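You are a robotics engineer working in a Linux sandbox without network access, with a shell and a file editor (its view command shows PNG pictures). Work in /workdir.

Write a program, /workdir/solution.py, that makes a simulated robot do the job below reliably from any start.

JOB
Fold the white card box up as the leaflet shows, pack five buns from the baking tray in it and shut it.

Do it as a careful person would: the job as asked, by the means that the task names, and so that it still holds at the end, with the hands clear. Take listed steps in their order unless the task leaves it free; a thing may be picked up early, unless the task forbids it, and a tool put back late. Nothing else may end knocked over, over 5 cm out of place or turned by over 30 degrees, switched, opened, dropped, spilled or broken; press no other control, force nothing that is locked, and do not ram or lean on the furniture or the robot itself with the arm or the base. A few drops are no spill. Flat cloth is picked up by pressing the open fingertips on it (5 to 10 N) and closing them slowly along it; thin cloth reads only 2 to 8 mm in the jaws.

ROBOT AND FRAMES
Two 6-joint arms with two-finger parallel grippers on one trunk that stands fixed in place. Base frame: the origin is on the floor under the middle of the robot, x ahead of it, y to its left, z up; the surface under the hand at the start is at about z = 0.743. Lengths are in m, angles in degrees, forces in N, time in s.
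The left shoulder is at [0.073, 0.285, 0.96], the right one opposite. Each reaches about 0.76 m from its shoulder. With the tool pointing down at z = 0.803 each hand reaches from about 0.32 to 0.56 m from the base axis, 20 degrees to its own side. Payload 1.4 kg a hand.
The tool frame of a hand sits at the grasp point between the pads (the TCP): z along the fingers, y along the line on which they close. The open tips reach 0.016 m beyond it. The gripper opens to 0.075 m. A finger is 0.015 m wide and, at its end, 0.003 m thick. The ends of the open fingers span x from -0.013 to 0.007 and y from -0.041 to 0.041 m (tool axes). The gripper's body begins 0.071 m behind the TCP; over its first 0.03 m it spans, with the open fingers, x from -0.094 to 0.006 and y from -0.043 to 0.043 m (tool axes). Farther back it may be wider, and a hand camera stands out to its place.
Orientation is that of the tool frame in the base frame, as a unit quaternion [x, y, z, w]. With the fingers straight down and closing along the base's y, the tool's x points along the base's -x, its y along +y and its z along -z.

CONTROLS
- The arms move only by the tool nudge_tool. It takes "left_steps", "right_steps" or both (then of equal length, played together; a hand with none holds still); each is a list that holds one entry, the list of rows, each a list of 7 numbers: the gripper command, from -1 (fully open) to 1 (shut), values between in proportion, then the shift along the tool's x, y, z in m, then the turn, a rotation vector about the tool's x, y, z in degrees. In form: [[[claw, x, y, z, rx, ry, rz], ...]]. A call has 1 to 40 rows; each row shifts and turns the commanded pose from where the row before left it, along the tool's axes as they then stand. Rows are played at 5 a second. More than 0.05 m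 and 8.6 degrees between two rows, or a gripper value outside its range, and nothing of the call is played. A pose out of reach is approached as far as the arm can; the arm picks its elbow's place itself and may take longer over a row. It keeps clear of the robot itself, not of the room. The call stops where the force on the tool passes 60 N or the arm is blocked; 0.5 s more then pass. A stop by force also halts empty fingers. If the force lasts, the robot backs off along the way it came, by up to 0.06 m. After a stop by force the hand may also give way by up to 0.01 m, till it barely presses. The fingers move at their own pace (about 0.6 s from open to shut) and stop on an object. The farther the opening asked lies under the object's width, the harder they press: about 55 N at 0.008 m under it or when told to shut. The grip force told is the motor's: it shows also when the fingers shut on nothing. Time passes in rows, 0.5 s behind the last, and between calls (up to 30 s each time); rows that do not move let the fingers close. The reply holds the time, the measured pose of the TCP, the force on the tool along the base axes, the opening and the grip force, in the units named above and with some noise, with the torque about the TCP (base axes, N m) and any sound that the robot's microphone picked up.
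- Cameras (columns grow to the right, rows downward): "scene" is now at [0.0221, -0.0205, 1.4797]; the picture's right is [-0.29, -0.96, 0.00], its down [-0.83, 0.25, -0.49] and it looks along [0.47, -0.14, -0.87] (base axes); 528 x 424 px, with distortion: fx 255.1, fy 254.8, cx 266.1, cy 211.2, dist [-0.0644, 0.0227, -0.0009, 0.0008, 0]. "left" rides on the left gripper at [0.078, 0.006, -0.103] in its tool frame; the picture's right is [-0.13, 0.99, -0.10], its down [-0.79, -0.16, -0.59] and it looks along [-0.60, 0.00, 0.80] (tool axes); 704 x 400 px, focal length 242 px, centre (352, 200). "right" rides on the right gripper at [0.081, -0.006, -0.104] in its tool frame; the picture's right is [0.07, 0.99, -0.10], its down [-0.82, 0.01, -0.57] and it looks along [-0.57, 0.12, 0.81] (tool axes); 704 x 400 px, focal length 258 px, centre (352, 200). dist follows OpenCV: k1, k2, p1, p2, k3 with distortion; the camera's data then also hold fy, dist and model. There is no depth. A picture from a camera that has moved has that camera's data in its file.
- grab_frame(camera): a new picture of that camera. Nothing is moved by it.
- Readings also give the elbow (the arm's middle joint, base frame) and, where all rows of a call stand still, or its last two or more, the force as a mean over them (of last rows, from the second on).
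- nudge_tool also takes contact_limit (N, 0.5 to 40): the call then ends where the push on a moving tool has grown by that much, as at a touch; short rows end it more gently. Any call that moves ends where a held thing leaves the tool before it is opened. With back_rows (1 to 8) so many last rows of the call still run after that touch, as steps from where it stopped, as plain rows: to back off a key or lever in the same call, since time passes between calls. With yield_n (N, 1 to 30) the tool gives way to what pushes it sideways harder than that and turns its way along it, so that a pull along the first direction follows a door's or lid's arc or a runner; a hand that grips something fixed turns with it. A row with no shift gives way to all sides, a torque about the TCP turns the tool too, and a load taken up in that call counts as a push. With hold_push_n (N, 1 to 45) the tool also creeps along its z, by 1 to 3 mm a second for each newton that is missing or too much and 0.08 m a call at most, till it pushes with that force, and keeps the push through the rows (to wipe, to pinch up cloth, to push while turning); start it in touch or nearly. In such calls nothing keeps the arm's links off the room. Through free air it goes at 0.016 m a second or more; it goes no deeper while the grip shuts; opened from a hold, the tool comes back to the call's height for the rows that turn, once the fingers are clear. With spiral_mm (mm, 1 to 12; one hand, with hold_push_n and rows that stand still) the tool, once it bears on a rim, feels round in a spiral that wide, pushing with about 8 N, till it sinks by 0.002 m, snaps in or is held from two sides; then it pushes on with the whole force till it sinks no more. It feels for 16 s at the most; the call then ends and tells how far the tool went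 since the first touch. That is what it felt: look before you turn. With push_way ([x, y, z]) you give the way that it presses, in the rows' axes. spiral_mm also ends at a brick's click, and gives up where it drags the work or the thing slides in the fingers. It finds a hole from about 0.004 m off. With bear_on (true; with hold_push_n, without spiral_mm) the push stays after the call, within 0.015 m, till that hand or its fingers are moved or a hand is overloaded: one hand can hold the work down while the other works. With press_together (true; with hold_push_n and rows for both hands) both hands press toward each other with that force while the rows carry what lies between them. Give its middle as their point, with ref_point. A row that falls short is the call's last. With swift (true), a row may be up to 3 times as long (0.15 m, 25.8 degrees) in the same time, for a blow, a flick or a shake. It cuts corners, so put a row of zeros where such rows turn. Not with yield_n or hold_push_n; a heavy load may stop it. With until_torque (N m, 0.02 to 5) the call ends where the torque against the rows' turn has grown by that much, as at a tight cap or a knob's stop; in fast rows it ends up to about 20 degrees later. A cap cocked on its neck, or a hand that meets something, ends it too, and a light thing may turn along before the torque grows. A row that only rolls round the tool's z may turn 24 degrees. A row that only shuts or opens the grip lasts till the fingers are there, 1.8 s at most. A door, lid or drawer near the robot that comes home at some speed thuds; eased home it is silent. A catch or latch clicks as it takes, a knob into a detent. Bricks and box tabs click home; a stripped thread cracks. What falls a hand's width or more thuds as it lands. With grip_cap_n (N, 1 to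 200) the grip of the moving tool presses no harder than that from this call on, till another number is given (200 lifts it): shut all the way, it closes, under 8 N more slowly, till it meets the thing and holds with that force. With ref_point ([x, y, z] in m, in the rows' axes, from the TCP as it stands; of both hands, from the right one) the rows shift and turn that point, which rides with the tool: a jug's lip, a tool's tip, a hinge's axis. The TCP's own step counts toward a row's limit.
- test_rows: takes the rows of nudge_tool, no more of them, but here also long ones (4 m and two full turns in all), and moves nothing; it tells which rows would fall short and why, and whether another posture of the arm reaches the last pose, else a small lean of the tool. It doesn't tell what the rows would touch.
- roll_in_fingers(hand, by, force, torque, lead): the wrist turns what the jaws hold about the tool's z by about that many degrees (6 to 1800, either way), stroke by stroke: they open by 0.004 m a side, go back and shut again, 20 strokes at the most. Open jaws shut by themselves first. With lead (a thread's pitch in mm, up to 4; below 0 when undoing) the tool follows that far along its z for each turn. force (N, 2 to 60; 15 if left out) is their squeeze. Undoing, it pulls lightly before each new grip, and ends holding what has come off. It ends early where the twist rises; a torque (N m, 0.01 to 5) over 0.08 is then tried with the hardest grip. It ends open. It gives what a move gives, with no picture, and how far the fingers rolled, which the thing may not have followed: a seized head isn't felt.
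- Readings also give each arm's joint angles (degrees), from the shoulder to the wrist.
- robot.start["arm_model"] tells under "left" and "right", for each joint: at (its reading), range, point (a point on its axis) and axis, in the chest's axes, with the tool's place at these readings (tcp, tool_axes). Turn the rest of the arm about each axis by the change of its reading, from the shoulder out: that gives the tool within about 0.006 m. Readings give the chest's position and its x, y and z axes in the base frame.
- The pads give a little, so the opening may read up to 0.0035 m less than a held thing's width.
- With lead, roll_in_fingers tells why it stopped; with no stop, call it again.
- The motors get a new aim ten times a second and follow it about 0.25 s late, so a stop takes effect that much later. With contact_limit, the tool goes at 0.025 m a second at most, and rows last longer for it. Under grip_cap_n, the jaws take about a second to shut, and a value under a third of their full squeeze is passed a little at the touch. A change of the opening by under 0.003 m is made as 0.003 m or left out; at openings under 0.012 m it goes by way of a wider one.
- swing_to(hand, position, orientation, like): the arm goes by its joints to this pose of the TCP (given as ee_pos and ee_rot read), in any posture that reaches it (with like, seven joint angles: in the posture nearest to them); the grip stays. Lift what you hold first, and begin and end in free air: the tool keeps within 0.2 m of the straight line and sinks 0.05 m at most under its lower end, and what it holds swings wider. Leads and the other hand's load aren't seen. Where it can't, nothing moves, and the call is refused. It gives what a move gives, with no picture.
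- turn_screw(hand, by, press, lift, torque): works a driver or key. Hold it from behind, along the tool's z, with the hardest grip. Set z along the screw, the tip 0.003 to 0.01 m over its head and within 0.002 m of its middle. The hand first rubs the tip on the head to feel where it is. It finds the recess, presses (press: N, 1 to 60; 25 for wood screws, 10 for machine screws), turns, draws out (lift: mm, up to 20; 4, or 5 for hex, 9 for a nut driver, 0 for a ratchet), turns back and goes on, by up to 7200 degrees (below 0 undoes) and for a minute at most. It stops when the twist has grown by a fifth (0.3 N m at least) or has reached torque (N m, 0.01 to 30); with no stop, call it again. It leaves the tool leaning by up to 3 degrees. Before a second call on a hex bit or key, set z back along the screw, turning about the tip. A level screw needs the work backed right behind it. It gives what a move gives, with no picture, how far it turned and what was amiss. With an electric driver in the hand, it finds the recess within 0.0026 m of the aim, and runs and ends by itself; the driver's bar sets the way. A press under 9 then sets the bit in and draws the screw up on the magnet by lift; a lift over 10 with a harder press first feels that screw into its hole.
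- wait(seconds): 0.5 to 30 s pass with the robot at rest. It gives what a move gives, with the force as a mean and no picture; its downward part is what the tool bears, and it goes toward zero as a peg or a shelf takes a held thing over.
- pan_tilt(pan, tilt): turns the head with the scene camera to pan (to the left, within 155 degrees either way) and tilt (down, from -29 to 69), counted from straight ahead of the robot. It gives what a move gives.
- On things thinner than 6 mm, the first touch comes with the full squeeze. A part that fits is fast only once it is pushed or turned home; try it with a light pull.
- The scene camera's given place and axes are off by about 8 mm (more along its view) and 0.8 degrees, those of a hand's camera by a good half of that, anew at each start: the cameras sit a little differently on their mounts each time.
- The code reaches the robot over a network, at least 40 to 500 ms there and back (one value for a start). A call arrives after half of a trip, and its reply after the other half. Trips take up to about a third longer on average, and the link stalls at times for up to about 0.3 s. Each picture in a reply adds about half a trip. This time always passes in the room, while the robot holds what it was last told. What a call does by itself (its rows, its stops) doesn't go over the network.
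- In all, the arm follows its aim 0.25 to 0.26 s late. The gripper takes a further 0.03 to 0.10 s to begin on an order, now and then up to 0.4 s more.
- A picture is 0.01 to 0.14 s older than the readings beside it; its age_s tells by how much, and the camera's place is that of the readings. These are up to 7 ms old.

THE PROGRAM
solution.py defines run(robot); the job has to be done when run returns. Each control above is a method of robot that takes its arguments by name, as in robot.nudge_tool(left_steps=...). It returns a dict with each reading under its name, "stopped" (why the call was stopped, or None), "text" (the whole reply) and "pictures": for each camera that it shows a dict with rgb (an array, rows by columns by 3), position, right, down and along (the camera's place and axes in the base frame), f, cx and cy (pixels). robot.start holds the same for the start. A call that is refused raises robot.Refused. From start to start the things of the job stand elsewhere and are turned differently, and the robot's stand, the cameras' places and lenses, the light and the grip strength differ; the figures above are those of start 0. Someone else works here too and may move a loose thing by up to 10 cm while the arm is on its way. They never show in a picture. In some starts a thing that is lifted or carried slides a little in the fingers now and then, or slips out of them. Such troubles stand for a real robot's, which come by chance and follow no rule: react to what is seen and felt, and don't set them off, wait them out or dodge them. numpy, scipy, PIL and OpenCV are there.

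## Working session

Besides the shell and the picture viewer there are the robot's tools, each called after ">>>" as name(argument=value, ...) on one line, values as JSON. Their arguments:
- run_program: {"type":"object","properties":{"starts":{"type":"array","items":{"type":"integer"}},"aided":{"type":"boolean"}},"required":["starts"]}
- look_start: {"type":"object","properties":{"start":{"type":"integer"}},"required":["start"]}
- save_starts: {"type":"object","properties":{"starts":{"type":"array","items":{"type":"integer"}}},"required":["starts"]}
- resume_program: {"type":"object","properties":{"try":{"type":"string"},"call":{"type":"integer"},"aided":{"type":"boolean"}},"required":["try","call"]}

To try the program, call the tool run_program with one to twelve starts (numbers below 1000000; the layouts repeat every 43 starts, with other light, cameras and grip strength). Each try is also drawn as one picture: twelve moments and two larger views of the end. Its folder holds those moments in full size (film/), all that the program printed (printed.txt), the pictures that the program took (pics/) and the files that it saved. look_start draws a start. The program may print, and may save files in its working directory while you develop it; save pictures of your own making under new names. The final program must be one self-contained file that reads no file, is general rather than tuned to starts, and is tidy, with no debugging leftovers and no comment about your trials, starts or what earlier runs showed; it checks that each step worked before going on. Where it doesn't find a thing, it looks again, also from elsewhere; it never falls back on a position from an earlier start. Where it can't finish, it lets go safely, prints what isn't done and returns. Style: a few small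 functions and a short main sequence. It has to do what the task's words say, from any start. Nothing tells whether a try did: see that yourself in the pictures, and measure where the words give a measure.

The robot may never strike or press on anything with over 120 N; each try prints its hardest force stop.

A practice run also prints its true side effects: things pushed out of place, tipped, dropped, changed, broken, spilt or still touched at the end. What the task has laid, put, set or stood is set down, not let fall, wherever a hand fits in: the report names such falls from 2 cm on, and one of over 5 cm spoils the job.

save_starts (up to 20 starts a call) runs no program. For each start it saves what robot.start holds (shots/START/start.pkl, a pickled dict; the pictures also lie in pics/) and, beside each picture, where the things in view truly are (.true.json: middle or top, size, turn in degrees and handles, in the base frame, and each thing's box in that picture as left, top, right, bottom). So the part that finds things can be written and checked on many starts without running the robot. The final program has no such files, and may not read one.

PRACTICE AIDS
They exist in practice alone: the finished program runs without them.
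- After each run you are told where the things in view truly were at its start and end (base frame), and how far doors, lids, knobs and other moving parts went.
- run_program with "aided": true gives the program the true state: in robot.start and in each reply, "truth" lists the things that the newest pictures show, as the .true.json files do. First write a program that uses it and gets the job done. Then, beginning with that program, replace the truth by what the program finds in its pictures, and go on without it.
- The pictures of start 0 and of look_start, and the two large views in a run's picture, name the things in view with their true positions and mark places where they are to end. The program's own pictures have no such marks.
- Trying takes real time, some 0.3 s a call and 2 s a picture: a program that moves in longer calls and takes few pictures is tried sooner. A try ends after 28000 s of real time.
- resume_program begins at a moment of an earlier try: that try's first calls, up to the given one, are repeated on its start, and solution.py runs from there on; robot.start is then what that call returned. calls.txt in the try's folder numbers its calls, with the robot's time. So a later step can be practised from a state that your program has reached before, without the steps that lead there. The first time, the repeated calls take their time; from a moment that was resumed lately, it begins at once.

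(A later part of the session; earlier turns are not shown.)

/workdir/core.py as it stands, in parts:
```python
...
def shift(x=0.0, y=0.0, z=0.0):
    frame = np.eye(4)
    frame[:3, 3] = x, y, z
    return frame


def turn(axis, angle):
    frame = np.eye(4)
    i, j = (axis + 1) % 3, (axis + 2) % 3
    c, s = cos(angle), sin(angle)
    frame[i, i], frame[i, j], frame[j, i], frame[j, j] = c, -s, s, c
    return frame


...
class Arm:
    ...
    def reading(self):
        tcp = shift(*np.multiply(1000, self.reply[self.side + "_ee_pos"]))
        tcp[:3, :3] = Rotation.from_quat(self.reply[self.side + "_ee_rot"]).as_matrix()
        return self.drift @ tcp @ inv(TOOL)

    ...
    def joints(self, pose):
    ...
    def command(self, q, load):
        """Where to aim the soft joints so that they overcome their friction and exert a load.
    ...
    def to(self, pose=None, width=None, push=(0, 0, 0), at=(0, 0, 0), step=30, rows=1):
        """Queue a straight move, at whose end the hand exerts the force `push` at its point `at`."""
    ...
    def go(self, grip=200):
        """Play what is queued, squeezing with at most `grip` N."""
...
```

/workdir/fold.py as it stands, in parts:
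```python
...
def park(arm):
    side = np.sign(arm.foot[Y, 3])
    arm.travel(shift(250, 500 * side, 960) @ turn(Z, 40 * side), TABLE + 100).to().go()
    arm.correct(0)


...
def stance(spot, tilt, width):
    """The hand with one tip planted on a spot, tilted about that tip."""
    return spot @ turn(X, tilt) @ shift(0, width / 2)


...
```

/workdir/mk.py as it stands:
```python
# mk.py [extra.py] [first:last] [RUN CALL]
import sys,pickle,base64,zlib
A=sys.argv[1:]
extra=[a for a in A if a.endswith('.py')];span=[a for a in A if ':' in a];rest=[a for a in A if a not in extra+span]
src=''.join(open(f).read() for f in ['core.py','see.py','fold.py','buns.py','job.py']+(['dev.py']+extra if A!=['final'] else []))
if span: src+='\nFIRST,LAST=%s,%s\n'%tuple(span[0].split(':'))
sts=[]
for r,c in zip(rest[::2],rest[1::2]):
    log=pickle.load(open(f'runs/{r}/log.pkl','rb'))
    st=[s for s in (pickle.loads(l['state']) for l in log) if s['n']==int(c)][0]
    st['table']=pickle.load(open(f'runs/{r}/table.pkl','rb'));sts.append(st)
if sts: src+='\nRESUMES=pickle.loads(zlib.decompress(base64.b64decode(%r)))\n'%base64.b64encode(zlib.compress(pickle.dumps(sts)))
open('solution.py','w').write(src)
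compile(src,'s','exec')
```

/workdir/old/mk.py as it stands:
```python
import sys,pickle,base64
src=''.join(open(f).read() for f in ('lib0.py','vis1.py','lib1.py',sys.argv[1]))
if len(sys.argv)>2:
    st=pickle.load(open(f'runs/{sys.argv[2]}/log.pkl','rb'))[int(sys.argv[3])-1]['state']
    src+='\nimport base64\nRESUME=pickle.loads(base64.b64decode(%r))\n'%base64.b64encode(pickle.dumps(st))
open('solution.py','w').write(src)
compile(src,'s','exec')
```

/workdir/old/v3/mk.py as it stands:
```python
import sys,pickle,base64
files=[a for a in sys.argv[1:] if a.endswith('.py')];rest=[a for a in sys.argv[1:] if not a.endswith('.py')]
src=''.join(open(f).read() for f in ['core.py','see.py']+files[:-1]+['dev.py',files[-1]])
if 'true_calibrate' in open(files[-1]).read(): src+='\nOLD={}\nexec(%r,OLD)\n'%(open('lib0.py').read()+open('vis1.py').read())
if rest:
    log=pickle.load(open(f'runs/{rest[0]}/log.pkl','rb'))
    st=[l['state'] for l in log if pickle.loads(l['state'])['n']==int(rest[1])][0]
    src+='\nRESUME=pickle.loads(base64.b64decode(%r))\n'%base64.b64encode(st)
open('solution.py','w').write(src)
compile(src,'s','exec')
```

```bash
cd /workdir; for r in $(ls runs | tail -2); do echo $r; cut -c1-150 runs/$r/notes.txt; done
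```

```text
078_start7
568 pan_ | 391 201 733 -19 Ls88 Rs88 RF90 LB86 RB87 fw90 wt60 iw109
572 666s r [ 51 -84  19] err [-4  9  7  3  1  0] w 9.0/0 F[-2 -4 16] g32 | wt72 iw108
574 668s r [ 53 -86  17] err [-2  8  5  3  0  0] w 11.7/12 F[ 0  1 27] g0 | wt70
576 669s r [ 51 -89   9] err [-4  5 -3  2  0  0] w 11.7/12 F[ 0  2 43] g0 |
578 671s r [ 51 -89   9] err [-4  4 -3  1  0  0] w 9.2/0 F[ 0  2 44] g51 | 391 201 733 -18 iw109
580 673s r [ 51 -90   8] err [-4  4 -4  1  0  0] w 8.5/0 F[ 2  8 47] g51 | wt72 iw108
582 674s r [ 54 -84  22] err [-1  9 10  2  0  0] w 8.7/0 F[ 1  2 15] g31 | wt73 iw107
584 676s r [ 53 -85  17] err [-2  8  5  2 -1  0] w 12.6/13 F[-1  0 27] g0 | 391 202 733 -18 Ls89 Rs89 wt81 iw99 heard: click, click
586 679s r [ 53 -98  65] err [-2 -5 -7 -1  0  0] w 35.7/36 | 388 196 733 -19 wt80
079_start0
612 pan_ | 387 199 745 -21 Ls88 Rs88 RF90 LB87 RB87 fw90 wt47 iw121
616 854s r [ 50 -90  18] err [-5  3  6  1  1  0] w 8.9/0 F[ 0 -2 16] g35 | 386 200 745 -21 wt62 iw118
618 856s r [ 49 -92  12] err [-6  2  0  1  1  0] w 12.2/12 F[-1 -2 28] g1 | 386 201 745 -20 wt68 iw107
620 858s r [ 47 -94   6] err [-8  0 -6  0  1  0] w 12.2/12 F[-1  1 43] g1 | wt70 iw106
622 861s r [ 47 -95   6] err [-8 -1 -6 -1  1  0] w 9.2/0 F[-1  1 42] g56 | wt72 iw108
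624 863s r [ 47 -95   4] err [-8 -2 -8 -1  1  0] w 9.2/0 F[-1  1 47] g55 |
626 865s r [ 51 -89  19] err [-4  4  7  1  1  0] w 9.2/0 F[ 0  0 15] g29 | 385 201 745 -20
628 867s r [ 51 -90  17] err [-4  3  5  1  0  0] w 13.2/13 F[-2  1 29] g0 | 385 202 744 -20 wt70
630 869s r [ 49 -93   8] err [-6  1 -4  0  0  0] w 13.2/13 F[-1  5 42] g0 |
632 871s r [ 49 -94   8] err [-6  0 -4 -1  0  1] w 8.9/0 F[-2 -1 41] g55 | 385 201 745 -20 wt72
634 874s r [ 48 -94   6] err [-7 -1 -6 -1  0  1] w 8.9/0 F[-3 -2 49] g55 | wt73
636 876s r [ 53 -89  21] err [-2  5  9  0 -1  1] w 9.2/0 F[-1 -1 17] g29 | iw107
638 878s r [ 51 -91  17] err [-4  3  5  0  0  1] w 10.6/10 F[-1  0 28] g3 | 386 202 744 -20 wt69 iw109
640 880s r [ 49 -93   9] err [-6  0 -3 -1  0  1] w 10.6/10 F[-2  3 42] g3 |
642 882s r [ 49 -94   8] err [-6  0 -4 -1  0  1] w 8.9/0 F[-1  2 43] g50 | 386 202 745 -20 wt73 iw107
644 884s r [ 48 -94   7] err [-7  0 -5 -1  0  1] w 8.9/0 F[ 0  5 49] g50 |
646 886s r [ 53 -88  21] err [-2  5  9  1 -1  1] w 9.2/0 F[-3 -6 16] g29 |
648 888s r [ 51 -88  16] err [-4  6  4  1  0  1] w 13.9/14 F[-1  3 28] g0 | 386 202 745 -19 Ls89 Rs89 wt80 iw99 heard: click, click
650 892s r [ 55 -96  65] err [ 0 -2 -7  0  0  0] w 36.0/36 | 386 202 744 -19
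```

```bash
cd /workdir && cat > x1.py <<'E'


def main(L, arm, box, table):
    def hand(y, z, tilt, width, lean=22):
        return stance(box.pose @ shift(55, y - 96.5, z), tilt, width) @ turn(Y, -lean) @ turn(Z, 180)
    arm.sent = arm.reading() if arm.reply["stopped"] else arm.command(arm.joints(arm.aim), arm.load)
    for width, press, grip in [(0, 12, 30), (0, 30, 30), (0, 14, 30), (13, 20, 30), (0, 20, 4), (0, 38, 4)] * 6:
        if not arm.clicked:
            arm.to(hand(-2, 12, 0, 10, 27), width, (0, 0, -press), (94, 0, 87), rows=5).go(grip)
    arm.to().to(width=36, rows=3).to(shift(z=60) @ arm.aim).go(8)
    park(arm)
    park(L.to())
E
python3 mk.py x1.py 075_start7 567 075_start0 611
```

```text
(no output)
```

>>> resume_program(try="075_start7", call=567, aided=true)

```text
start 7: the program ran to its end; ended at 743 s after 81 calls; force stops 0; side effects: none; picture: runs/080_start7/film.png
truly, at the start (base frame, m): white card box middle [0.414, 0.245, 0.733], turned -1.0 degrees; bun middle [0.472, -0.262, 0.748], turned 77.0 degrees; white card box inside top [0.414, 0.246, 0.734], turned -1.0 degrees; bun middle [0.467, -0.172, 0.748], turned -101.0 degrees; bun middle [0.406, -0.224, 0.748], turned 42.0 degrees; bun middle [0.528, -0.089, 0.748], turned -33.0 degrees; bun middle [0.431, -0.041, 0.748], turned 81.0 degrees; white card box front wall middle [0.412, 0.123, 0.733], turned to -0.0 degrees (shut 90.0, open 0.0); white card box left front ear middle [0.296, 0.124, 0.733], turned to -0.0 degrees (shut 90.0, open 0.0); white card box wall top middle [0.412, 0.096, 0.733], turned to -0.0 degrees (shut 90.0, open 0.0); baking tray middle [0.461, -0.153, 0.736], turned -12.0 degrees; white card box inner wall middle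 [0.412, 0.068, 0.733], turned to 0.0 degrees (shut 90.0, open 0.0); white card box left side middle [0.297, 0.246, 0.733], turned to 0.0 degrees (shut 90.0, open 0.0); white card box right front ear middle [0.528, 0.121, 0.733], turned to -0.0 degrees (shut 90.0, open 0.0); white card box right side middle [0.53, 0.243, 0.733], turned to 0.0 degrees (shut 90.0, open 0.0); white card box back wall middle [0.415, 0.366, 0.733], turned to -0.0 degrees (shut 90.0, open 0.0)
truly, at the end (base frame, m): white card box middle [0.389, 0.197, 0.733], turned -19.0 degrees; bun middle [0.472, -0.262, 0.748], turned 77.0 degrees; white card box inside top [0.39, 0.199, 0.734], turned -19.0 degrees; bun middle [0.467, -0.172, 0.748], turned -101.0 degrees; bun middle [0.406, -0.224, 0.748], turned 42.0 degrees; bun middle [0.528, -0.089, 0.748], turned -33.0 degrees; white card box left back ear middle [0.359, 0.308, 0.758], turned to 86.1 degrees (shut 90.0, open 0.0); white card box lid middle [0.466, 0.422, 0.733], turned to -0.0 degrees (shut 90.0, open 0.0); white card box back wall middle [0.429, 0.312, 0.733], turned to 0.0 degrees (shut 90.0, open 0.0); white card box right back ear middle [0.481, 0.266, 0.758], turned to 86.7 degrees (shut 90.0, open 0.0); white card box right lid wing middle [0.568, 0.391, 0.733], turned to 0.0 degrees (shut 90.0, open 0.0); white card box left front ear middle [0.3, 0.129, 0.758], turned to 89.6 degrees (shut 90.0, open 0.0); white card box wall top middle [0.359, 0.109, 0.782], turned to 80.4 degrees (shut 90.0, open 0.0)
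truly, parts that move: white card box front wall turns from 90 (shut) to 0 (open) degrees: -0 at the start, -0 to 90.2 on the way, 89.5 at the end; white card box left front ear turns from 90 (shut) to 0 (open) degrees: -0 at the start, -0 to 89.6 on the way, 89.6 at the end; white card box wall top turns from 90 (shut) to 0 (open) degrees: -0 at the start, -0 to 80.5 on the way, 80.4 at the end; white card box inner wall turns from 90 (shut) to 0 (open) degrees: 0 at the start, 0 to 113.3 on the way, 98.6 at the end; white card box left side turns from 90 (shut) to 0 (open) degrees: 0 at the start, 0 to 88.7 on the way, 88.7 at the end; white card box right front ear turns from 90 (shut) to 0 (open) degrees: -0 at the start, -0 to 89.9 on the way, 89.6 at the end; white card box right side turns from 90 (shut) to 0 (open) degrees: 0 at the start, 0 to 88.7 on the way, 88.7 at the end; white card box back wall turns from 90 (shut) to 0 (open) degrees: -0 at the start, -0.7 to 0.1 on the way, 0 at the end
```

>>> resume_program(try="075_start0", call=611, aided=true)

```text
start 0: the program ran to its end; ended at 896 s after 33 calls; force stops 0; side effects: none; picture: runs/081_start0/film.png
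truly, at the start (base frame, m): white card box middle [0.449, 0.038, 0.744], turned -4.0 degrees; bun middle [0.418, -0.237, 0.759], turned -158.0 degrees; white card box inside top [0.449, 0.04, 0.746], turned -4.0 degrees; bun middle [0.327, -0.416, 0.759], turned 102.0 degrees; bun middle [0.479, -0.296, 0.759], turned 156.0 degrees; bun middle [0.349, -0.343, 0.759], turned -112.0 degrees; bun middle [0.258, -0.351, 0.759], turned -38.0 degrees; baking tray middle [0.371, -0.322, 0.748], turned 125.0 degrees; white card box left side middle [0.333, 0.045, 0.744], turned to 0.0 degrees (shut 90.0, open 0.0); white card box left front ear middle [0.326, -0.077, 0.744], turned to -0.0 degrees (shut 90.0, open 0.0); white card box left back ear middle [0.341, 0.166, 0.744], turned to 0.0 degrees (shut 90.0, open 0.0); white card box front wall middle [0.442, -0.083, 0.744], turned to -0.0 degrees (shut 90.0, open 0.0); white card box wall top middle [0.44, -0.111, 0.744], turned to -0.0 degrees (shut 90.0, open 0.0); white card box inner wall middle [0.438, -0.138, 0.744], turned to 0.0 degrees (shut 90.0, open 0.0); white card box back wall middle [0.457, 0.159, 0.744], turned to -0.0 degrees (shut 90.0, open 0.0); white card box right side middle [0.565, 0.031, 0.744], turned to 0.0 degrees (shut 90.0, open 0.0)
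truly, at the end (base frame, m): white card box middle [0.386, 0.201, 0.744], turned -20.0 degrees; bun middle [0.418, -0.237, 0.759], turned -158.0 degrees; white card box inside top [0.386, 0.203, 0.746], turned -20.0 degrees; bun middle [0.327, -0.416, 0.759], turned 102.0 degrees; bun middle [0.479, -0.296, 0.759], turned 156.0 degrees; bun middle [0.349, -0.343, 0.759], turned -112.0 degrees; bun middle [0.258, -0.351, 0.759], turned -38.0 degrees; white card box left back ear middle [0.357, 0.312, 0.77], turned to 87.2 degrees (shut 90.0, open 0.0); white card box lid middle [0.466, 0.424, 0.745], turned to -0.0 degrees (shut 90.0, open 0.0); baking tray middle [0.371, -0.322, 0.748], turned 125.0 degrees; white card box back wall middle [0.427, 0.315, 0.745], turned to 0.0 degrees (shut 90.0, open 0.0); white card box right back ear middle [0.479, 0.268, 0.77], turned to 86.8 degrees (shut 90.0, open 0.0); white card box right lid wing middle [0.567, 0.391, 0.745], turned to 0.1 degrees (shut 90.0, open 0.0); white card box left front ear middle [0.295, 0.135, 0.77], turned to 89.6 degrees (shut 90.0, open 0.0); white card box wall top middle [0.354, 0.113, 0.794], turned to 80.6 degrees (shut 90.0, open 0.0); white card box inner wall middle [0.355, 0.117, 0.77], turned to 98.4 degrees (shut 90.0, open 0.0)
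truly, parts that move: white card box left side turns from 90 (shut) to 0 (open) degrees: 0 at the start, 0 to 88.7 on the way, 88.7 at the end; white card box left front ear turns from 90 (shut) to 0 (open) degrees: -0 at the start, -0 to 89.6 on the way, 89.6 at the end; white card box left back ear turns from 90 (shut) to 0 (open) degrees: 0 at the start, 0 to 87.2 on the way, 87.2 at the end; white card box front wall turns from 90 (shut) to 0 (open) degrees: -0 at the start, -0 to 90.4 on the way, 89.5 at the end; white card box wall top turns from 90 (shut) to 0 (open) degrees: -0 at the start, -0 to 80.6 on the way, 80.6 at the end; white card box inner wall turns from 90 (shut) to 0 (open) degrees: 0 at the start, 0 to 122.1 on the way, 98.4 at the end; white card box back wall turns from 90 (shut) to 0 (open) degrees: -0 at the start, -0.4 to -0 on the way, 0 at the end; white card box right side turns from 90 (shut) to 0 (open) degrees: 0 at the start, 0 to 88.7 on the way, 88.7 at the end
```

```bash
cd /workdir; for r in $(ls runs | tail -2); do echo $r; cut -c1-150 runs/$r/notes.txt; done
```

```text
080_start7
568 pan_ | 391 201 733 -19 Ls88 Rs88 RF90 LB86 RB87 fw90 wt60 iw109
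572 666s r [ 51 -84  19] err [-4  9  7  3  1  0] w 9.0/0 F[-2 -4 16] g32 | wt72 iw108
574 668s r [ 51 -89   9] err [-4  5 -3  2  1  0] w 8.7/0 F[ 2  4 30] g31 |
576 669s r [ 52 -85  18] err [-3  8  6  2  1  0] w 8.7/0 F[-1 -3 19] g31 | wt73
578 671s r [ 53 -85  17] err [-2  8  5  3  0  0] w 12.6/13 F[ 1  1 23] g0 | wt70
580 673s r [ 53 -85  19] err [-2  8  7  2  0  0] w 10.1/0 F[-1  0 23] g4 | iw109
582 674s r [ 51 -89   9] err [-4  4 -3  1  1  0] w 10.1/0 F[ 2  3 39] g3 | iw108
584 676s r [ 53 -84  21] err [-2 10  9  3  0  0] w 9.4/0 F[ 1  2 17] g27 | iw109
586 678s r [ 52 -90  10] err [-3  4 -2  1  0  0] w 8.7/0 F[-2 -2 31] g31 | wt72 iw108
588 679s r [ 53 -85  21] err [-2  9  9  2  0  0] w 8.7/0 F[ 0  0 17] g31 |
590 681s r [ 53 -85  18] err [-2  9  6  3  0  0] w 12.6/13 F[-1  1 24] g0 | wt70
592 683s r [ 53 -86  18] err [-2  7  6  2  0  0] w 10.1/0 F[ 0 -1 23] g4 |
594 684s r [ 52 -90  10] err [-3  4 -2  1  0  0] w 10.1/0 F[ 2  2 39] g4 |
596 686s r [ 55 -84  22] err [ 0 10 10  2  0  0] w 9.4/0 F[ 1  2 16] g27 | wt69 iw109
598 688s r [ 53 -90  11] err [-2  4 -1  1  0  0] w 8.7/0 F[ 1  2 30] g33 | wt72 iw108
600 690s r [ 54 -85  21] err [-1  9  9  2  0  0] w 8.7/0 F[ 1  0 19] g33 |
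602 692s r [ 53 -84  19] err [-2  9  7  2  0  0] w 12.6/13 F[-1 -1 23] g0 | wt70
604 693s r [ 53 -86  19] err [-2  8  7  2  0  0] w 10.1/0 F[-1 -1 24] g5 | wt69 iw109
606 695s r [ 52 -90  10] err [-3  4 -2  1  0  0] w 10.1/0 F[ 1  4 39] g4 | wt70 iw108
608 697s r [ 55 -85  21] err [0 9 9 2 0 0] w 8.7/0 F[ 1  2 16] g31 | wt71 iw109
610 699s r [ 52 -90  11] err [-3  4 -1  1  0  0] w 8.7/0 F[ 0  2 30] g31 |
612 700s r [ 54 -85  21] err [-1  9  9  2  0  0] w 8.7/0 F[-2 -1 17] g31 | wt72 iw108
614 702s r [ 54 -85  20] err [-1  9  8  2  0  0] w 12.6/13 F[-1  0 24] g0 | wt70
616 704s r [ 54 -85  20] err [-1  8  8  2  0  0] w 9.9/0 F[ 0 -1 24] g4 | wt69 iw109
618 706s r [ 52 -90  10] err [-3  4 -2  1  0  0] w 10.1/0 F[-2 -4 38] g4 | wt70
620 708s r [ 54 -84  22] err [-1  9 10  2  0  0] w 8.7/0 F[ 1  1 16] g31 | wt72
622 709s r [ 53 -89  12] err [-2  4  0  1  0  0] w 8.7/0 F[ 1  4 32] g31 | iw108
624 711s r [ 55 -85  22] err [ 0  9 10  2  0  0] w 8.7/0 F[ 1  3 18] g31 |
626 713s r [ 54 -84  20] err [-1  9  8  2  0  0] w 12.6/13 F[-1 -1 24] g0 | wt70
628 714s r [ 54 -86  19] err [-1  7  7  2  0  0] w 9.9/0 F[ 0  0 22] g4 | wt69 iw109
630 716s r [ 52 -90  10] err [-3  4 -2  0  0  0] w 10.1/0 F[-2  0 38] g4 | wt70
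632 718s r [ 55 -85  22] err [ 0  9 10  2  0  0] w 8.7/0 F[-2 -1 16] g32 | wt72 iw108
634 719s r [ 53 -89  12] err [-2  4  0  1  0  0] w 8.7/0 F[ 0  3 30] g32 |
636 721s r [ 55 -85  22] err [ 0  9 10  2 -1  0] w 8.7/0 F[ 0  2 18] g32 | wt73
638 722s r [ 54 -85  20] err [-1  9  8  2 -1  0] w 12.6/13 F[-2 -1 23] g0 | Ls89 Rs89 wt80 iw99 heard: click, click
640 725s r [ 55 -94  65] err [ 0  0 -7 -1  0  0] w 35.7/36 | 389 197 733 -19
642 734s r [ 122 -678  228] err [38 20  1 -4  1 19] w 74.7/75 |
644 736s r [  84 -695  234] err [ 0  2  7 -1  0  0] w 74.7/75 |
646 740s l [-227  255  220] err [ 2  2 -7  3 -2 -1] w 75.0/75 | LF90
081_start0
612 pan_ | 387 199 745 -21 Ls88 Rs88 RF90 LB87 RB87 fw90 wt47 iw121
616 854s r [ 50 -90  18] err [-5  3  6  1  1  0] w 8.9/0 F[ 0 -2 16] g35 | 386 200 745 -21 wt62 iw118
618 856s r [ 48 -95   8] err [-7 -1 -4  0  2  0] w 8.9/0 F[ 1  3 32] g35 |
620 858s r [ 50 -90  18] err [-5  3  6  1  1  0] w 8.9/0 F[-1 -1 18] g35 | 386 200 745 -20
622 860s r [ 50 -90  16] err [-5  3  4  2  1 -1] w 13.2/13 F[-1  0 23] g2 | wt67 iw106
624 863s r [ 50 -91  17] err [-5  3  5  1  1  0] w 9.2/0 F[-1  0 23] g36 | 386 201 745 -20 Ls89 Rs89 wt75
626 865s r [ 48 -95   7] err [-7 -1 -5 -1  1  0] w 9.2/0 F[ 1  5 39] g36 | iw105
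628 867s r [ 52 -90  19] err [-3  3  7  1  0  0] w 9.2/0 F[-2 -4 17] g36 |
630 869s r [ 49 -95   9] err [-6 -1 -3  0  1  0] w 9.2/0 F[-1  2 32] g36 |
632 871s r [ 52 -90  19] err [-3  3  7  1  1  0] w 9.2/0 F[ 1  3 18] g36 |
634 874s r [ 51 -89  18] err [-4  5  6  1  0  0] w 13.2/13 F[-1 -1 22] g0 | wt81 iw98 heard: click, click
636 876s r [ 53 -94  64] err [-2 -1 -8 -1  0  0] w 36.0/36 | 386 201 744 -20
638 886s r [ 128 -697  212] err [ 8  5 -2 -1  0  5] w 74.9/75 |
640 887s r [ 118 -702  215] err [-2  0  1 -1  0  0] w 74.9/75 |
642 892s l [-240  234  208] err [ 2  3 -7  2 -1 -1] w 74.9/75 | LF90
```

```bash
cd /workdir && ls && wc -l core.py see.py fold.py buns.py job.py dev.py mk.py && cat core.py
```

```text
brief.sh
buns.py
cal2.pkl
charts.py
core.py
crop.py
dev.py
dry.py
ed.py
edges.pkl
fold.py
forces.py
j.py
job.py
lay.py
lib0.py
maps.py
mk.py
mont.py
off.py
old
ov.py
pics
runs
see.py
shots
show.py
solution.py
start0
stats.py
strokes.py
t15.py
t16.py
t17.py
t18.py
t19.py
t20.py
t21.py
t22.py
top.py
v
vis0.py
vis1.py
x1.py
  278 core.py
  395 see.py
  200 fold.py
   76 buns.py
  169 job.py
  167 dev.py
   14 mk.py
 1299 total
import itertools
import math
import re
from contextlib import suppress

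import cv2
import numpy as np
from numpy.linalg import inv, norm
from scipy.ndimage import binary_opening, distance_transform_edt, label
from scipy.optimize import least_squares
from scipy.spatial.transform import Rotation

# ---------------------------------------------------------------- frames (4 x 4, mm, degrees)

X, Y, Z = 0, 1, 2


def sin(angle):
    return math.sin(math.radians(angle))


def cos(angle):
    return math.cos(math.radians(angle))


def shift(x=0.0, y=0.0, z=0.0):
    frame = np.eye(4)
    frame[:3, 3] = x, y, z
    return frame


def turn(axis, angle):
    frame = np.eye(4)
    i, j = (axis + 1) % 3, (axis + 2) % 3
    c, s = cos(angle), sin(angle)
    frame[i, i], frame[i, j], frame[j, i], frame[j, j] = c, -s, s, c
    return frame


def twist(frame):
    """A frame as six numbers: its shift and its rotation vector."""
    return np.r_[frame[:3, 3], Rotation.from_matrix(frame[:3, :3]).as_rotvec(degrees=True)]


def untwist(six):
    frame = shift(*six[:3])
    frame[:3, :3] = Rotation.from_rotvec(six[3:6], degrees=True).as_matrix()
    return frame


def carry(frame, points):
    return np.asarray(points, float) @ frame[:3, :3].T + frame[:3, 3]


# ---------------------------------------------------------------- the box

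def mirrored(half):
    return half + [(-x, y) for x, y in half[::-1]]


def flipped(outline):
    return [(-x, y) for x, y in outline[::-1]]


FRONT_EAR = [(47.3, 0), (47.3, 38.5), (36.5, 59.2), (2.5, 59.2), (2.5, 0)]
BACK_EAR = [(47.3, 0), (47.3, 36.5), (36.5, 56.2), (2.5, 56.2), (2.5, 0)]
WING = [(175.3, 0), (159.3, 40.7), (51, 40.7), (23.3, 26.5), (9, 13), (5.4, 0)]
SIDE = mirrored([(93.2, 0), (93.2, 49.5)])

# Panel: parent, place of its crease on the parent (x, y, heading), outline.
# A panel's x runs along its crease, its y away from the crease, its z out of its inner face.
PANELS = {
    "base": (None, (0, 0, 0), mirrored([(91.5, -96.5), (91.5, 96.5)])),
    "left side": ("base", (-91.5, 0, 90), SIDE),
    "right side": ("base", (91.5, 0, -90), SIDE),
    "left front ear": ("left side", (-93.2, 0, 90), FRONT_EAR),
    "right front ear": ("right side", (93.2, 0, -90), flipped(FRONT_EAR)),
    "left back ear": ("left side", (93.2, 0, -90), flipped(BACK_EAR)),
    "right back ear": ("right side", (-93.2, 0, 90), BACK_EAR),
    "front wall": ("base", (0, -96.5, 180), mirrored([(93, 0), (93, 49)])),
    "wall top": ("front wall", (0, 49, 0), mirrored([(88, 0), (88, 6.7)])),
    "inner wall": ("wall top", (0, 6.7, 0), mirrored([(88, 0), (86, 45.7), (69, 45.7), (67, 48.7), (35, 48.7), (33, 45.7)])),
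    "back wall": ("base", (0, 96.5, 0), mirrored([(91, 0), (91, 49.8)])),
    "lid": ("back wall", (0, 49.8, 0), mirrored([(87, 0), (87, 182.3)])),
    "left lid wing": ("lid", (-87, 0, 90), WING),
    "right lid wing": ("lid", (87, 0, -90), flipped(WING)),
    "lid flap": ("lid", (0, 182.3, 0), mirrored([(81, 0), (70, 40.4)])),
}


class Box:
    """Where the box is (the middle of its base) and how far each crease is folded."""

    def __init__(self, pose):
        self.pose = pose
        self.angles = dict.fromkeys(PANELS, 0.0)

    def crease(self, name):
        parent, (x, y, heading), _ = PANELS[name]
        return (self.panel(parent) if parent else self.pose) @ shift(x, y) @ turn(Z, heading)

    def panel(self, name):
        return self.crease(name) @ turn(X, self.angles[name])

    def corners(self, name):
        return carry(self.panel(name), np.pad(PANELS[name][2], ((0, 0), (0, 1))))

    def level(self, height):
        return self.pose[Z, 3] + height

    def is_at(self, pose, within):
        off = twist(inv(self.pose) @ pose)
        return norm(off[:2]) < within and abs(off[5]) < within / 3


def carried_by(name):
    return [name] + [other for child in PANELS if PANELS[child][0] == name for other in carried_by(child)]


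def depth(name):
    return max(y for _, y in PANELS[name][2])


# ---------------------------------------------------------------- the arms

OPEN = 75
TOOL = shift(z=16) @ turn(Y, 180)  # the TCP in a hand's frame, which lies between the tips, z up the fingers
STIFFNESS = np.radians([80e3, 80e3, 80e3, 10e3, 10e3, 10e3]) * np.pi / 180
FRICTION = np.array([0.13, 0.25, 0.25, 0.2, 0.2, 0.2])  # degrees by which each joint trails its aim
UPPER_ARM, FOREARM, ELBOW_CRANK = 264.0, 252.3, 13.8
HAND = [(0, 45, 0), (0, -45, 0), (0, 62, 95), (0, -62, 95), (-100, 0, 120), (95, 0, 95)]


class Failed(Exception):
    pass


class Arm:
    def __init__(self, robot, side):
        model = robot.start["arm_model"][side]
        self.robot, self.side, self.reply = robot, side, robot.start
        self.foot = shift(*1000 * np.add(model["point"][0], robot.start["chest position"])[:2], 1000 * robot.start["chest position"][2])
        self.limits = np.delete(model["range"], 2, axis=0)
        self.offsets = self.usual = self.lag = np.zeros(6)
        self.bracket = self.drift = np.eye(4)
        self.sent, self.width, self.clicked = self.reading(), self.opening(), False
        self.forget()

    def forget(self):
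        self.queue, self.aim, self.load = [], self.pose(), np.zeros((3, 4))

    def fail(self, why):
        self.forget()
        raise Failed(f"the {self.side} arm {why}")

    def opening(self):
        return 1000 * self.reply[self.side + "_gripper_width"]

    def reading(self):
        tcp = shift(*np.multiply(1000, self.reply[self.side + "_ee_pos"]))
        tcp[:3, :3] = Rotation.from_quat(self.reply[self.side + "_ee_rot"]).as_matrix()
        return self.drift @ tcp @ inv(TOOL)

    def pose(self):
        return self.forward(self.joints(self.reading()) + self.offsets)

    def correct(self, play):
        self.offsets = self.usual + play
        self.aim, self.sent = self.pose(), self.forward(self.joints(self.reading()) + self.lag)

    def rebase(self, move):
        self.foot, self.drift, self.sent, self.aim = move @ self.foot, move @ self.drift, move @ self.sent, move @ self.aim

    def forward(self, q):
        elbow = self.foot @ turn(Z, -q[0]) @ shift(20) @ turn(Y, q[1]) @ shift(z=UPPER_ARM)
        wrist = elbow @ turn(Y, q[2] - ELBOW_CRANK) @ shift(z=FOREARM) @ turn(Y, q[3] + ELBOW_CRANK - 180)
        return wrist @ shift(z=-74) @ turn(X, q[4] - 90) @ turn(Z, q[5]) @ shift(-44, 0, -182.7)

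    def joints(self, pose):
        wrist = inv(self.foot) @ pose @ shift(44, 0, 182.7)
        swing = -math.degrees(math.atan2(wrist[Y, 3], wrist[X, 3]))
        wrist = turn(Z, swing) @ wrist
        pitch = math.atan2(wrist[X, Z], wrist[Z, Z])
        out, up = wrist[X, 3] + 74 * math.sin(pitch) - 20, wrist[Z, 3] + 74 * math.cos(pitch)
        bend = math.acos(np.clip((out ** 2 + up ** 2 - UPPER_ARM ** 2 - FOREARM ** 2) / (2 * UPPER_ARM * FOREARM), -1, 1))
        rise = math.atan2(out, up) - math.atan2(FOREARM * math.sin(bend), UPPER_ARM + FOREARM * math.cos(bend))
        q = np.degrees([rise, bend, pitch - rise - bend, -math.asin(wrist[Y, Z]), math.atan2(wrist[Y, X], wrist[Y, Y])])
        return np.r_[swing, q + [0, ELBOW_CRANK, 180 - ELBOW_CRANK, 90, 0]]

    def levers(self, q):
        """How a degree of each joint changes the hand's frame."""
        return np.array([self.forward(q + nudge) - self.forward(q - nudge) for nudge in np.eye(6) / 2])[:, :3]

    def needed_push(self, most):
        """The force that would bring the hand to its aim against what now holds it back."""
        levers = self.levers(self.joints(self.aim))[..., 3]
        push = self.load[:, 3] + np.linalg.solve(levers.T / STIFFNESS @ levers + np.eye(3), (self.aim - self.pose())[:3, 3])
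        return push / max(1, norm(push) / most)

    def ease(self, poses):
        """Degrees by which the joints stay clear of their ends, and of a stretched elbow, over these poses."""
        q = np.array([self.joints(pose) - self.offsets for pose in poses])
        return min((q - self.limits[:, 0]).min(), (self.limits[:, 1] - q).min(), (q[:, 2].min() - 35) / 2)

    def handiest(self, poses, ways, plenty=8):
        """The first of these turns of the hand in which it takes all the poses with ease."""
        return max(ways, key=lambda way: min(plenty, self.ease([pose @ way for pose in poses]), *(4 + self.room(pose @ way) / 4 for pose in poses)))

    def room(self, pose):
        """How far the hand keeps from the robot's body, in mm."""
        parts = carry(inv(self.drift) @ pose, HAND)
        return np.maximum(parts[:, X] - 170, parts[:, Z] - 890).min()

    def command(self, q, load):
        """Where to aim the soft joints so that they overcome their friction and exert a load.
        Where that aim would lie in the robot's body, the push is slanted a little outward."""
        levers = self.levers(q)
        for slant in np.linspace(0, 0.2, 11):
            beyond = np.tensordot(levers, load - np.outer([slant, 0, 0], load[Z])) / STIFFNESS
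            pose = self.forward(q - self.offsets + self.lag + beyond / max(1, abs(beyond).max() / 24))
            if self.room(pose) > 0:
                break
        return pose

    def to(self, pose=None, width=None, push=(0, 0, 0), at=(0, 0, 0), step=30, rows=1):
        """Queue a straight move, at whose end the hand exerts the force `push` at its point `at`."""
        start, before = self.aim, self.load
        self.aim, self.load = start if pose is None else pose, np.outer(push, [*at, 1])
        self.width = self.width if width is None else width
        way = twist(inv(start) @ self.aim)
        rows = math.ceil(max(rows, norm(way[:3]) / step, norm(way[3:]) / 8, norm(push - before[:, 3]) / 7))
        q = self.joints(start)
        for part in np.arange(1, rows + 1) / rows:
            goal = start @ untwist(way * part)
            if self.ease([goal]) < -3:
                self.fail("can't reach its work")
            self.lag, q = np.clip(self.lag + self.joints(goal) - q, -FRICTION, FRICTION), self.joints(goal)
            self.queue.append((self.command(q, before + part * (self.load - before)), self.width))
        return self

    def over(self, pose, level):
        """A pose raised to the height `level`, and leaned about the tips as far as the arm needs it."""
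        heading, raised = turn(Z, -self.joints(pose)[0]), shift(z=max(0, level - pose[Z, 3])) @ pose
        axis = pose[:3, :3].T @ heading[:3, Y]
        return raised @ self.handiest([raised], [untwist([0, 0, 0, *-lean * axis]) for lean in range(0, 45, 4)], 3)

    def travel(self, pose, level, width=OPEN):
        """Queue a move to a pose by way of the height `level`."""
        if self.aim[Z, 3] < level:
            self.to(self.over(self.aim, level))
        here, there = self.joints(self.aim), self.joints(self.over(pose, level))
        for q in np.linspace(here, there, 2 + int(max(norm(there - here) / 8, norm((pose - self.aim)[:2, 3]) / 45)))[1:]:
            self.to(self.forward(q), width, step=48)
        return self.to(pose)

    def go(self, grip=200):
        """Play what is queued, squeezing with at most `grip` N."""
        while self.queue:
            rows, sent = [], self.sent
            while len(rows) < min(40, len(self.queue)):
                pose, width = self.queue[len(rows)]
                way = twist(inv(sent @ TOOL) @ pose @ TOOL)
                parts = math.ceil(max(1, norm(way[:3]) / 49, norm(way[3:]) / 8.5))
                sent = sent @ TOOL @ untwist(way / parts) @ inv(TOOL)
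                if parts > 1:
                    self.queue.insert(len(rows), (sent, width))
                rows.append(np.r_[np.clip(1 - 2 * width / OPEN, -1, 1), way[:3] / parts / 1000, way[3:] / parts].tolist())
            if self.side + " hand would fall short" in self.robot.test_rows(**{self.side + "_steps": [rows]}):
                self.fail("has no room for its work")
            self.reply, self.sent = self.robot.nudge_tool(**{self.side + "_steps": [rows]}, grip_cap_n=grip), sent
            self.clicked |= "click" in self.reply["text"]
            if self.reply["stopped"]:
                self.other.reply = self.reply
                self.sent, self.other.sent = self.reading(), self.other.reading()
                if "left the tool" not in self.reply["stopped"]:
                    self.fail("was stopped on its way")
                rows = rows[:int(re.search(r"row (\d+)", self.reply["stopped"])[1])]
            del self.queue[:len(rows)]
```

```bash
cd /workdir && cat fold.py
```

```text
# ---------------------------------------------------------------- folding

def park(arm):
    side = np.sign(arm.foot[Y, 3])
    arm.travel(shift(250, 500 * side, 960) @ turn(Z, 40 * side), TABLE + 100).to().go()
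    arm.correct(0)


def leans(*angles, rolls=(0, 180)):
    """Turns of the hand about its closing line, either way round, that keep the camera high."""
    ways = [turn(Y, angle) @ turn(Z, roll) for angle in angles for roll in rolls]
    return [way for way in ways if way[Z, X] < sin(26)]


def stance(spot, tilt, width):
    """The hand with one tip planted on a spot, tilted about that tip."""
    return spot @ turn(X, tilt) @ shift(0, width / 2)


def lever(arm, box, name, along, way, goal, dip):
    """One stroke: plant a tip inside the crease, catch the panel's edge with the other finger and tilt.
    Returns about how far the panel went."""
    start, flat = box.angles[name], box.angles[name] < 8
    length = depth(name) + 2 * (name == "front wall") * depth("wall top")
    inside = min((67 if flat else 64) - length * cos(max(0, start - 5)), 32 if name == "inner wall" else depth(name) + 5)
    shut = max(2 + inside * sin(goal) / sin(goal - 32), inside * cos(32) + depth(name) * cos(goal - 32))
    bite = [(-dip, 20, 11), (0, 12, 20), (3, 4, 30), (7, 4, 30), (11, 4, 30), (17, 4, 22), (24, 5, 15), (32, 5, 11)]
    bend = [(0, 35, 8), (14, 8, 8), (24, 7, 8), (32, 7, 8)] if start < 30 else [(tilt, 22, 8) for tilt in (0, 14, 24, 32, 32)]

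    def hand(tilt, width):
        return stance(box.crease(name) @ shift(along, -inside, 1.5), tilt, width) @ way

    def move(tilt, width, claw, press=44 if flat else 33, inward=0.12, rows=3):
        push = box.crease(name)[:3, :3] @ [0, -inward * press, -press]
        return arm.to(hand(tilt, width), claw, push, (0, -way[Y, Y] * width / 2, 0), rows=rows)

    tilt = -dip * flat
    approach(arm, box, shift(z=25) @ hand(tilt, OPEN))
    arm.to(shift(z=10) @ hand(tilt, OPEN)).to(hand(tilt, OPEN), step=4)
    move(tilt, OPEN, OPEN, inward=0).go()
    for tilt, closing, grip in bite if flat else bend:
        move(tilt, min(67, arm.opening()), max(shut, arm.opening() - closing)).go(grip)
    width = arm.opening()
    move(tilt, width, arm.width, rows=8)
    for part in (0.25, 0.5, 0.75, 1):
        opened = width + (OPEN - width) * min(1, 1.5 * part)
        move(tilt * (1 - 0.8 * part), opened, opened, 22, 0, 1)
    arm.to().to(shift(z=15) @ arm.aim).to().go(grip)
    return 42 if flat else 32 + math.degrees(math.acos(np.clip((width - inside * cos(32)) / length, -0.35, 1)))


def crease(arm, box, name, along, goal, enough):
    """Lever a panel up toward `goal` degrees, stroke by stroke, till it springs back no further than `enough`."""
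    dips, station = itertools.cycle((3.5, 2, 5)), box.pose
    for stroke in range(10):
        if box.angles[name] > enough - 2 * max(0, stroke - 3):
            return
        if not box.is_at(station, 35):
            slide(arm, box, station)
        spot = box.crease(name) @ shift(along, -25, 1.5)
        poses = [stance(spot, -5, OPEN), stance(spot, 0, OPEN) @ shift(z=80), stance(spot, 32, OPEN), stance(spot, 32, 20)]
        way = arm.handiest(poses, [way @ turn(Y, -5) @ shift(-15) for way in leans(0, 10, -10, 20, -20)], 4)
        box.angles[name] = 0.57 * lever(arm, box, name, along, way, goal, next(dips))
        look(arm, box, [name])
    raise Failed(f"the {name} would not fold")


def draw(arm, box, goal):
    """Feel down for the flat box and draw it to the goal under the fingertips."""
    arm.travel(shift(z=-65) @ arm.over(shift(*carry(box.pose, [0, 50, 80])), 0), box.level(80), 0).go(30)
    for _ in range(4):
        arm.to(shift(z=arm.pose()[Z, 3] - arm.aim[Z, 3] - 5) @ arm.aim, push=(0, 0, -10), step=4).go(30)
    way = (goal - box.pose)[:2, 3]
    arm.to(arm.over(shift(*way) @ arm.aim, 0), push=(*5 * unit(way), -12), step=10).to(shift(z=20) @ arm.aim).go(30)


def slide(arm, box, goal):
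    """Take the box by a raised side and slide it to the goal."""
    holds = [inv(box.pose) @ box.panel(name) @ shift(along, 32) @ turn(X, -90) @ turn(X, (90 - box.angles[name]) / 2) @ way
             for way in leans(0, 15, -15) for along in (0, 45, -45) for name in ("left side", "right side") if box.angles[name] > 55]
    if box.is_at(goal, 15) or not holds:
        return
    hold = arm.handiest([box.pose, goal, shift(z=50) @ box.pose, shift(z=50) @ goal], holds)
    arm.travel(box.pose @ hold, box.level(80), 30).to(width=0, rows=4).go(30)
    start, way = box.pose, twist(inv(box.pose) @ goal)
    for part in np.linspace(0, 1, 5):
        arm.to(start @ untwist(way * part) @ shift(z=1) @ hold, step=15)
    arm.to().to(width=30, rows=3).to(arm.aim @ shift(z=45)).to(width=OPEN, rows=2).go(30)
    box.pose = goal
    look(arm, box)
    if not box.is_at(goal, 30):
        raise Failed("the box did not come along")


def pin(arm, box, spots, press=15):
    """Hold the box down with both tips, at the first of these spots that comes easily."""
    spot = box.pose @ arm.handiest([box.pose, shift(z=70) @ box.pose], spots)
    arm.travel(shift(z=14) @ spot, box.level(70), 0).to(spot, step=4).to(push=(0, 0, -press)).go(30)


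def fold_ear(arm, box, name, peak, enough=68):
    """Take an ear by its faces and roll it in about its crease, well past square."""
    side, up = PANELS[name][0], np.sign(PANELS[name][2][1][0])

    def hold(angle, stand=85):
        posed = Box(box.pose)
        posed.angles.update({side: stand, name: angle})
        spot = carry(posed.panel(name), [33 * up, 40, 0])
        posed.angles[side] = np.interp(angle, (10, 50), (90 if "right" in side else 85, 85))
        return shift(*spot - posed.panel(name)[:3, 3]) @ posed.panel(name) @ turn(Y, 90 * up)

    def farthest(way):
        return next((angle - 5 for angle in range(int(start), peak, 5) if arm.ease([hold(angle) @ way]) < 2), peak)

    for _ in range(5):
        if box.angles[name] > enough:
            return
        start, stand = box.angles[name], box.angles[side]
        way = max(turn(Z, 90), turn(Z, -90), key=farthest)
        end = farthest(way)
        arm.travel(shift(*box.pose[:3, Y] * 150 * ("front" in name) + (0, 0, 60)) @ hold(start, stand) @ way, box.level(90), 34)
        arm.travel(hold(start, stand) @ way, box.level(75), 34).to(width=0, rows=5).go(40)
        for angle in [*np.linspace(start, end, 20), *[end] * 18, *np.linspace(end, 0.6 * end, 8)]:
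            arm.to(hold(angle) @ way)
        arm.to(hold(angle, stand + 3) @ way).to(width=25, rows=3).to(shift(z=40) @ arm.aim).go(40)
        box.angles[name] = angle
        look(arm, box, [name])
    raise Failed(f"the {name} would not fold")


def roll_front(arm, box):
    """Raise the front wall with the outer finger, turn the inner wall down over the ears with the other,
    and press its tabs home with the body of the hand."""
    def hand(y, z, tilt, width, lean=22):
        return stance(box.pose @ shift(55, y - 96.5, z), tilt, width) @ turn(Y, -lean) @ turn(Z, 180)

    sweep = [(-57 * cos(a) + 20 * cos(max(a, 55)) - 2, 57 * sin(a) - 20 * sin(max(a, 55)), max(35, a - 40), OPEN) for a in np.linspace(box.angles["front wall"] - 3, 86, 6)]
    sweep += [(3, 37, 46, OPEN), (3, 37, 46, OPEN), (-3, 38, 46, 58), (-4, 38, 42, 45), (-5, 38, 26, 39), (-5, 42, 8, 34)]
    approach(arm, box, hand(*sweep[0]) @ shift(0, 10, 55), 110)
    arm.to(hand(*sweep[0]) @ shift(0, 8)).go()
    for step in sweep:
        arm.to(hand(*step), step[3], arm.needed_push(20), rows=3).go(40)
    for z, width, press in (42, 32, 6), (40, 32, 12), (35, 32, 18), (30, 32, 24), (25, 32, 28), (20, 28, 24):
        arm.to(hand(-5, z, 0, width), width, (0, 2, -press), rows=4).go(40)
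    for width, press, grip in (22, 20, 30), (15, 30, 30), (0, 42, 8), (0, 47, 5), (0, 47, 12), (0, 47, 4):
        arm.to(hand(-2, 10, 0, max(width, 10), 27), width, (0, 0, -press), (94, 0, 87), rows=5).go(grip)
    arm.to().to(width=25, rows=3).to(shift(z=60) @ arm.aim).go(8)


def lid_at(box, angle):
    """The lid's frame when the back wall and the lid are folded by `angle` together."""
    return box.crease("back wall") @ turn(X, min(angle, 90)) @ shift(0, depth("back wall")) @ turn(X, max(0, angle - 90))


def raise_back(arm, box, peak=94):
    """Lift the lid by its flap, so that the back wall's crease gives."""
    def hold(angle):
        return lid_at(box, angle) @ shift(0, depth("lid")) @ turn(X, box.angles["lid flap"] - angle / 10) @ shift(0, 20) @ turn(X, -90)

    way = arm.handiest([shift(z=40) @ hold(0) @ shift(z=35), hold(0), hold(peak)], [turn(Y, -lean) for lean in (15, 25, 35)])
    arm.travel(hold(0) @ shift(z=35) @ way, box.level(80), 26).to(hold(0) @ way, step=10).to(width=0, rows=5).go(30)
    for angle in [*np.linspace(0, peak, 9)[1:], peak, peak, *np.linspace(peak, 52, 4)]:
        arm.to(hold(angle) @ way, push=arm.needed_push(6), rows=3).go(30)
    arm.to().to(width=26, rows=3).to(hold(angle) @ shift(z=40) @ way).to(width=OPEN, rows=2).go(30)
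    box.angles.update({"back wall": 32, "lid": 8})


def behind_lid(box, angle):
    """The open hand with one tip on the lid's back; the other comes to lie behind the back wall."""
    spot = carry(inv(box.pose) @ lid_at(box, angle), [0, np.interp(angle, (25, 70, 85, 95, 110, 140), (175, 162, 162, 95, 95, 68)), np.interp(angle, (25, 70), (-17, -2))])
    return stance(box.pose @ shift(*spot), np.interp(angle, (25, 85, 135, 162, 180), (-20, -42, -42, -30, -20)), OPEN + 6) @ turn(Y, -25)


def swing_lid(arm, box, start, end, most=8):
    for angle in np.linspace(start, end, 2 + int(abs(end - start) / 7))[1:]:
        arm.to(behind_lid(box, angle), OPEN, arm.needed_push(most), (0, -OPEN / 2, 0), rows=2).go()


def shut(arm, helper, box):
    """Push the lid over against the helper's tips, which then tuck the flap in."""
    def front(y, z):
        return box.pose @ shift(0, y, z) @ turn(X, 45) @ turn(Y, -10)

    def on_flap(angle, flap):
        _, y, z = carry(inv(box.pose) @ lid_at(box, angle) @ shift(0, depth("lid")) @ turn(X, flap), [0, 27, -2])
        return front(y + np.interp(flap, (45, 80), (-2, 5)), max(z, 54))

    helper.travel(front(-110, 38), box.level(90), 0).to(front(-100, 38)).go(30)
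    arm.travel(behind_lid(box, 22) @ shift(0, 25), box.level(200)).go(30)
    swing_lid(arm, box, 22, 156)
    helper.to(front(-130, 50)).to(front(-130, 120)).to(on_flap(156, 30)).go(30)
    for angle, flap in [*np.linspace((156, 35), (156, 102), 13), *np.linspace((156, 102), (174, 102), 10), *np.linspace((174, 95), (174, 65), 5)]:
        helper.to(on_flap(angle, flap), push=helper.needed_push(9)).go(30)
        arm.to(behind_lid(box, angle), OPEN, arm.needed_push(9), (0, OPEN / 2, 0)).go()
    helper.to(front(-125, 90)).go(30)
    swing_lid(arm, box, 174, 184, 20)
    swing_lid(arm, box, 184, 184, 20)
    arm.to(shift(z=60) @ arm.aim, step=5).go()
```

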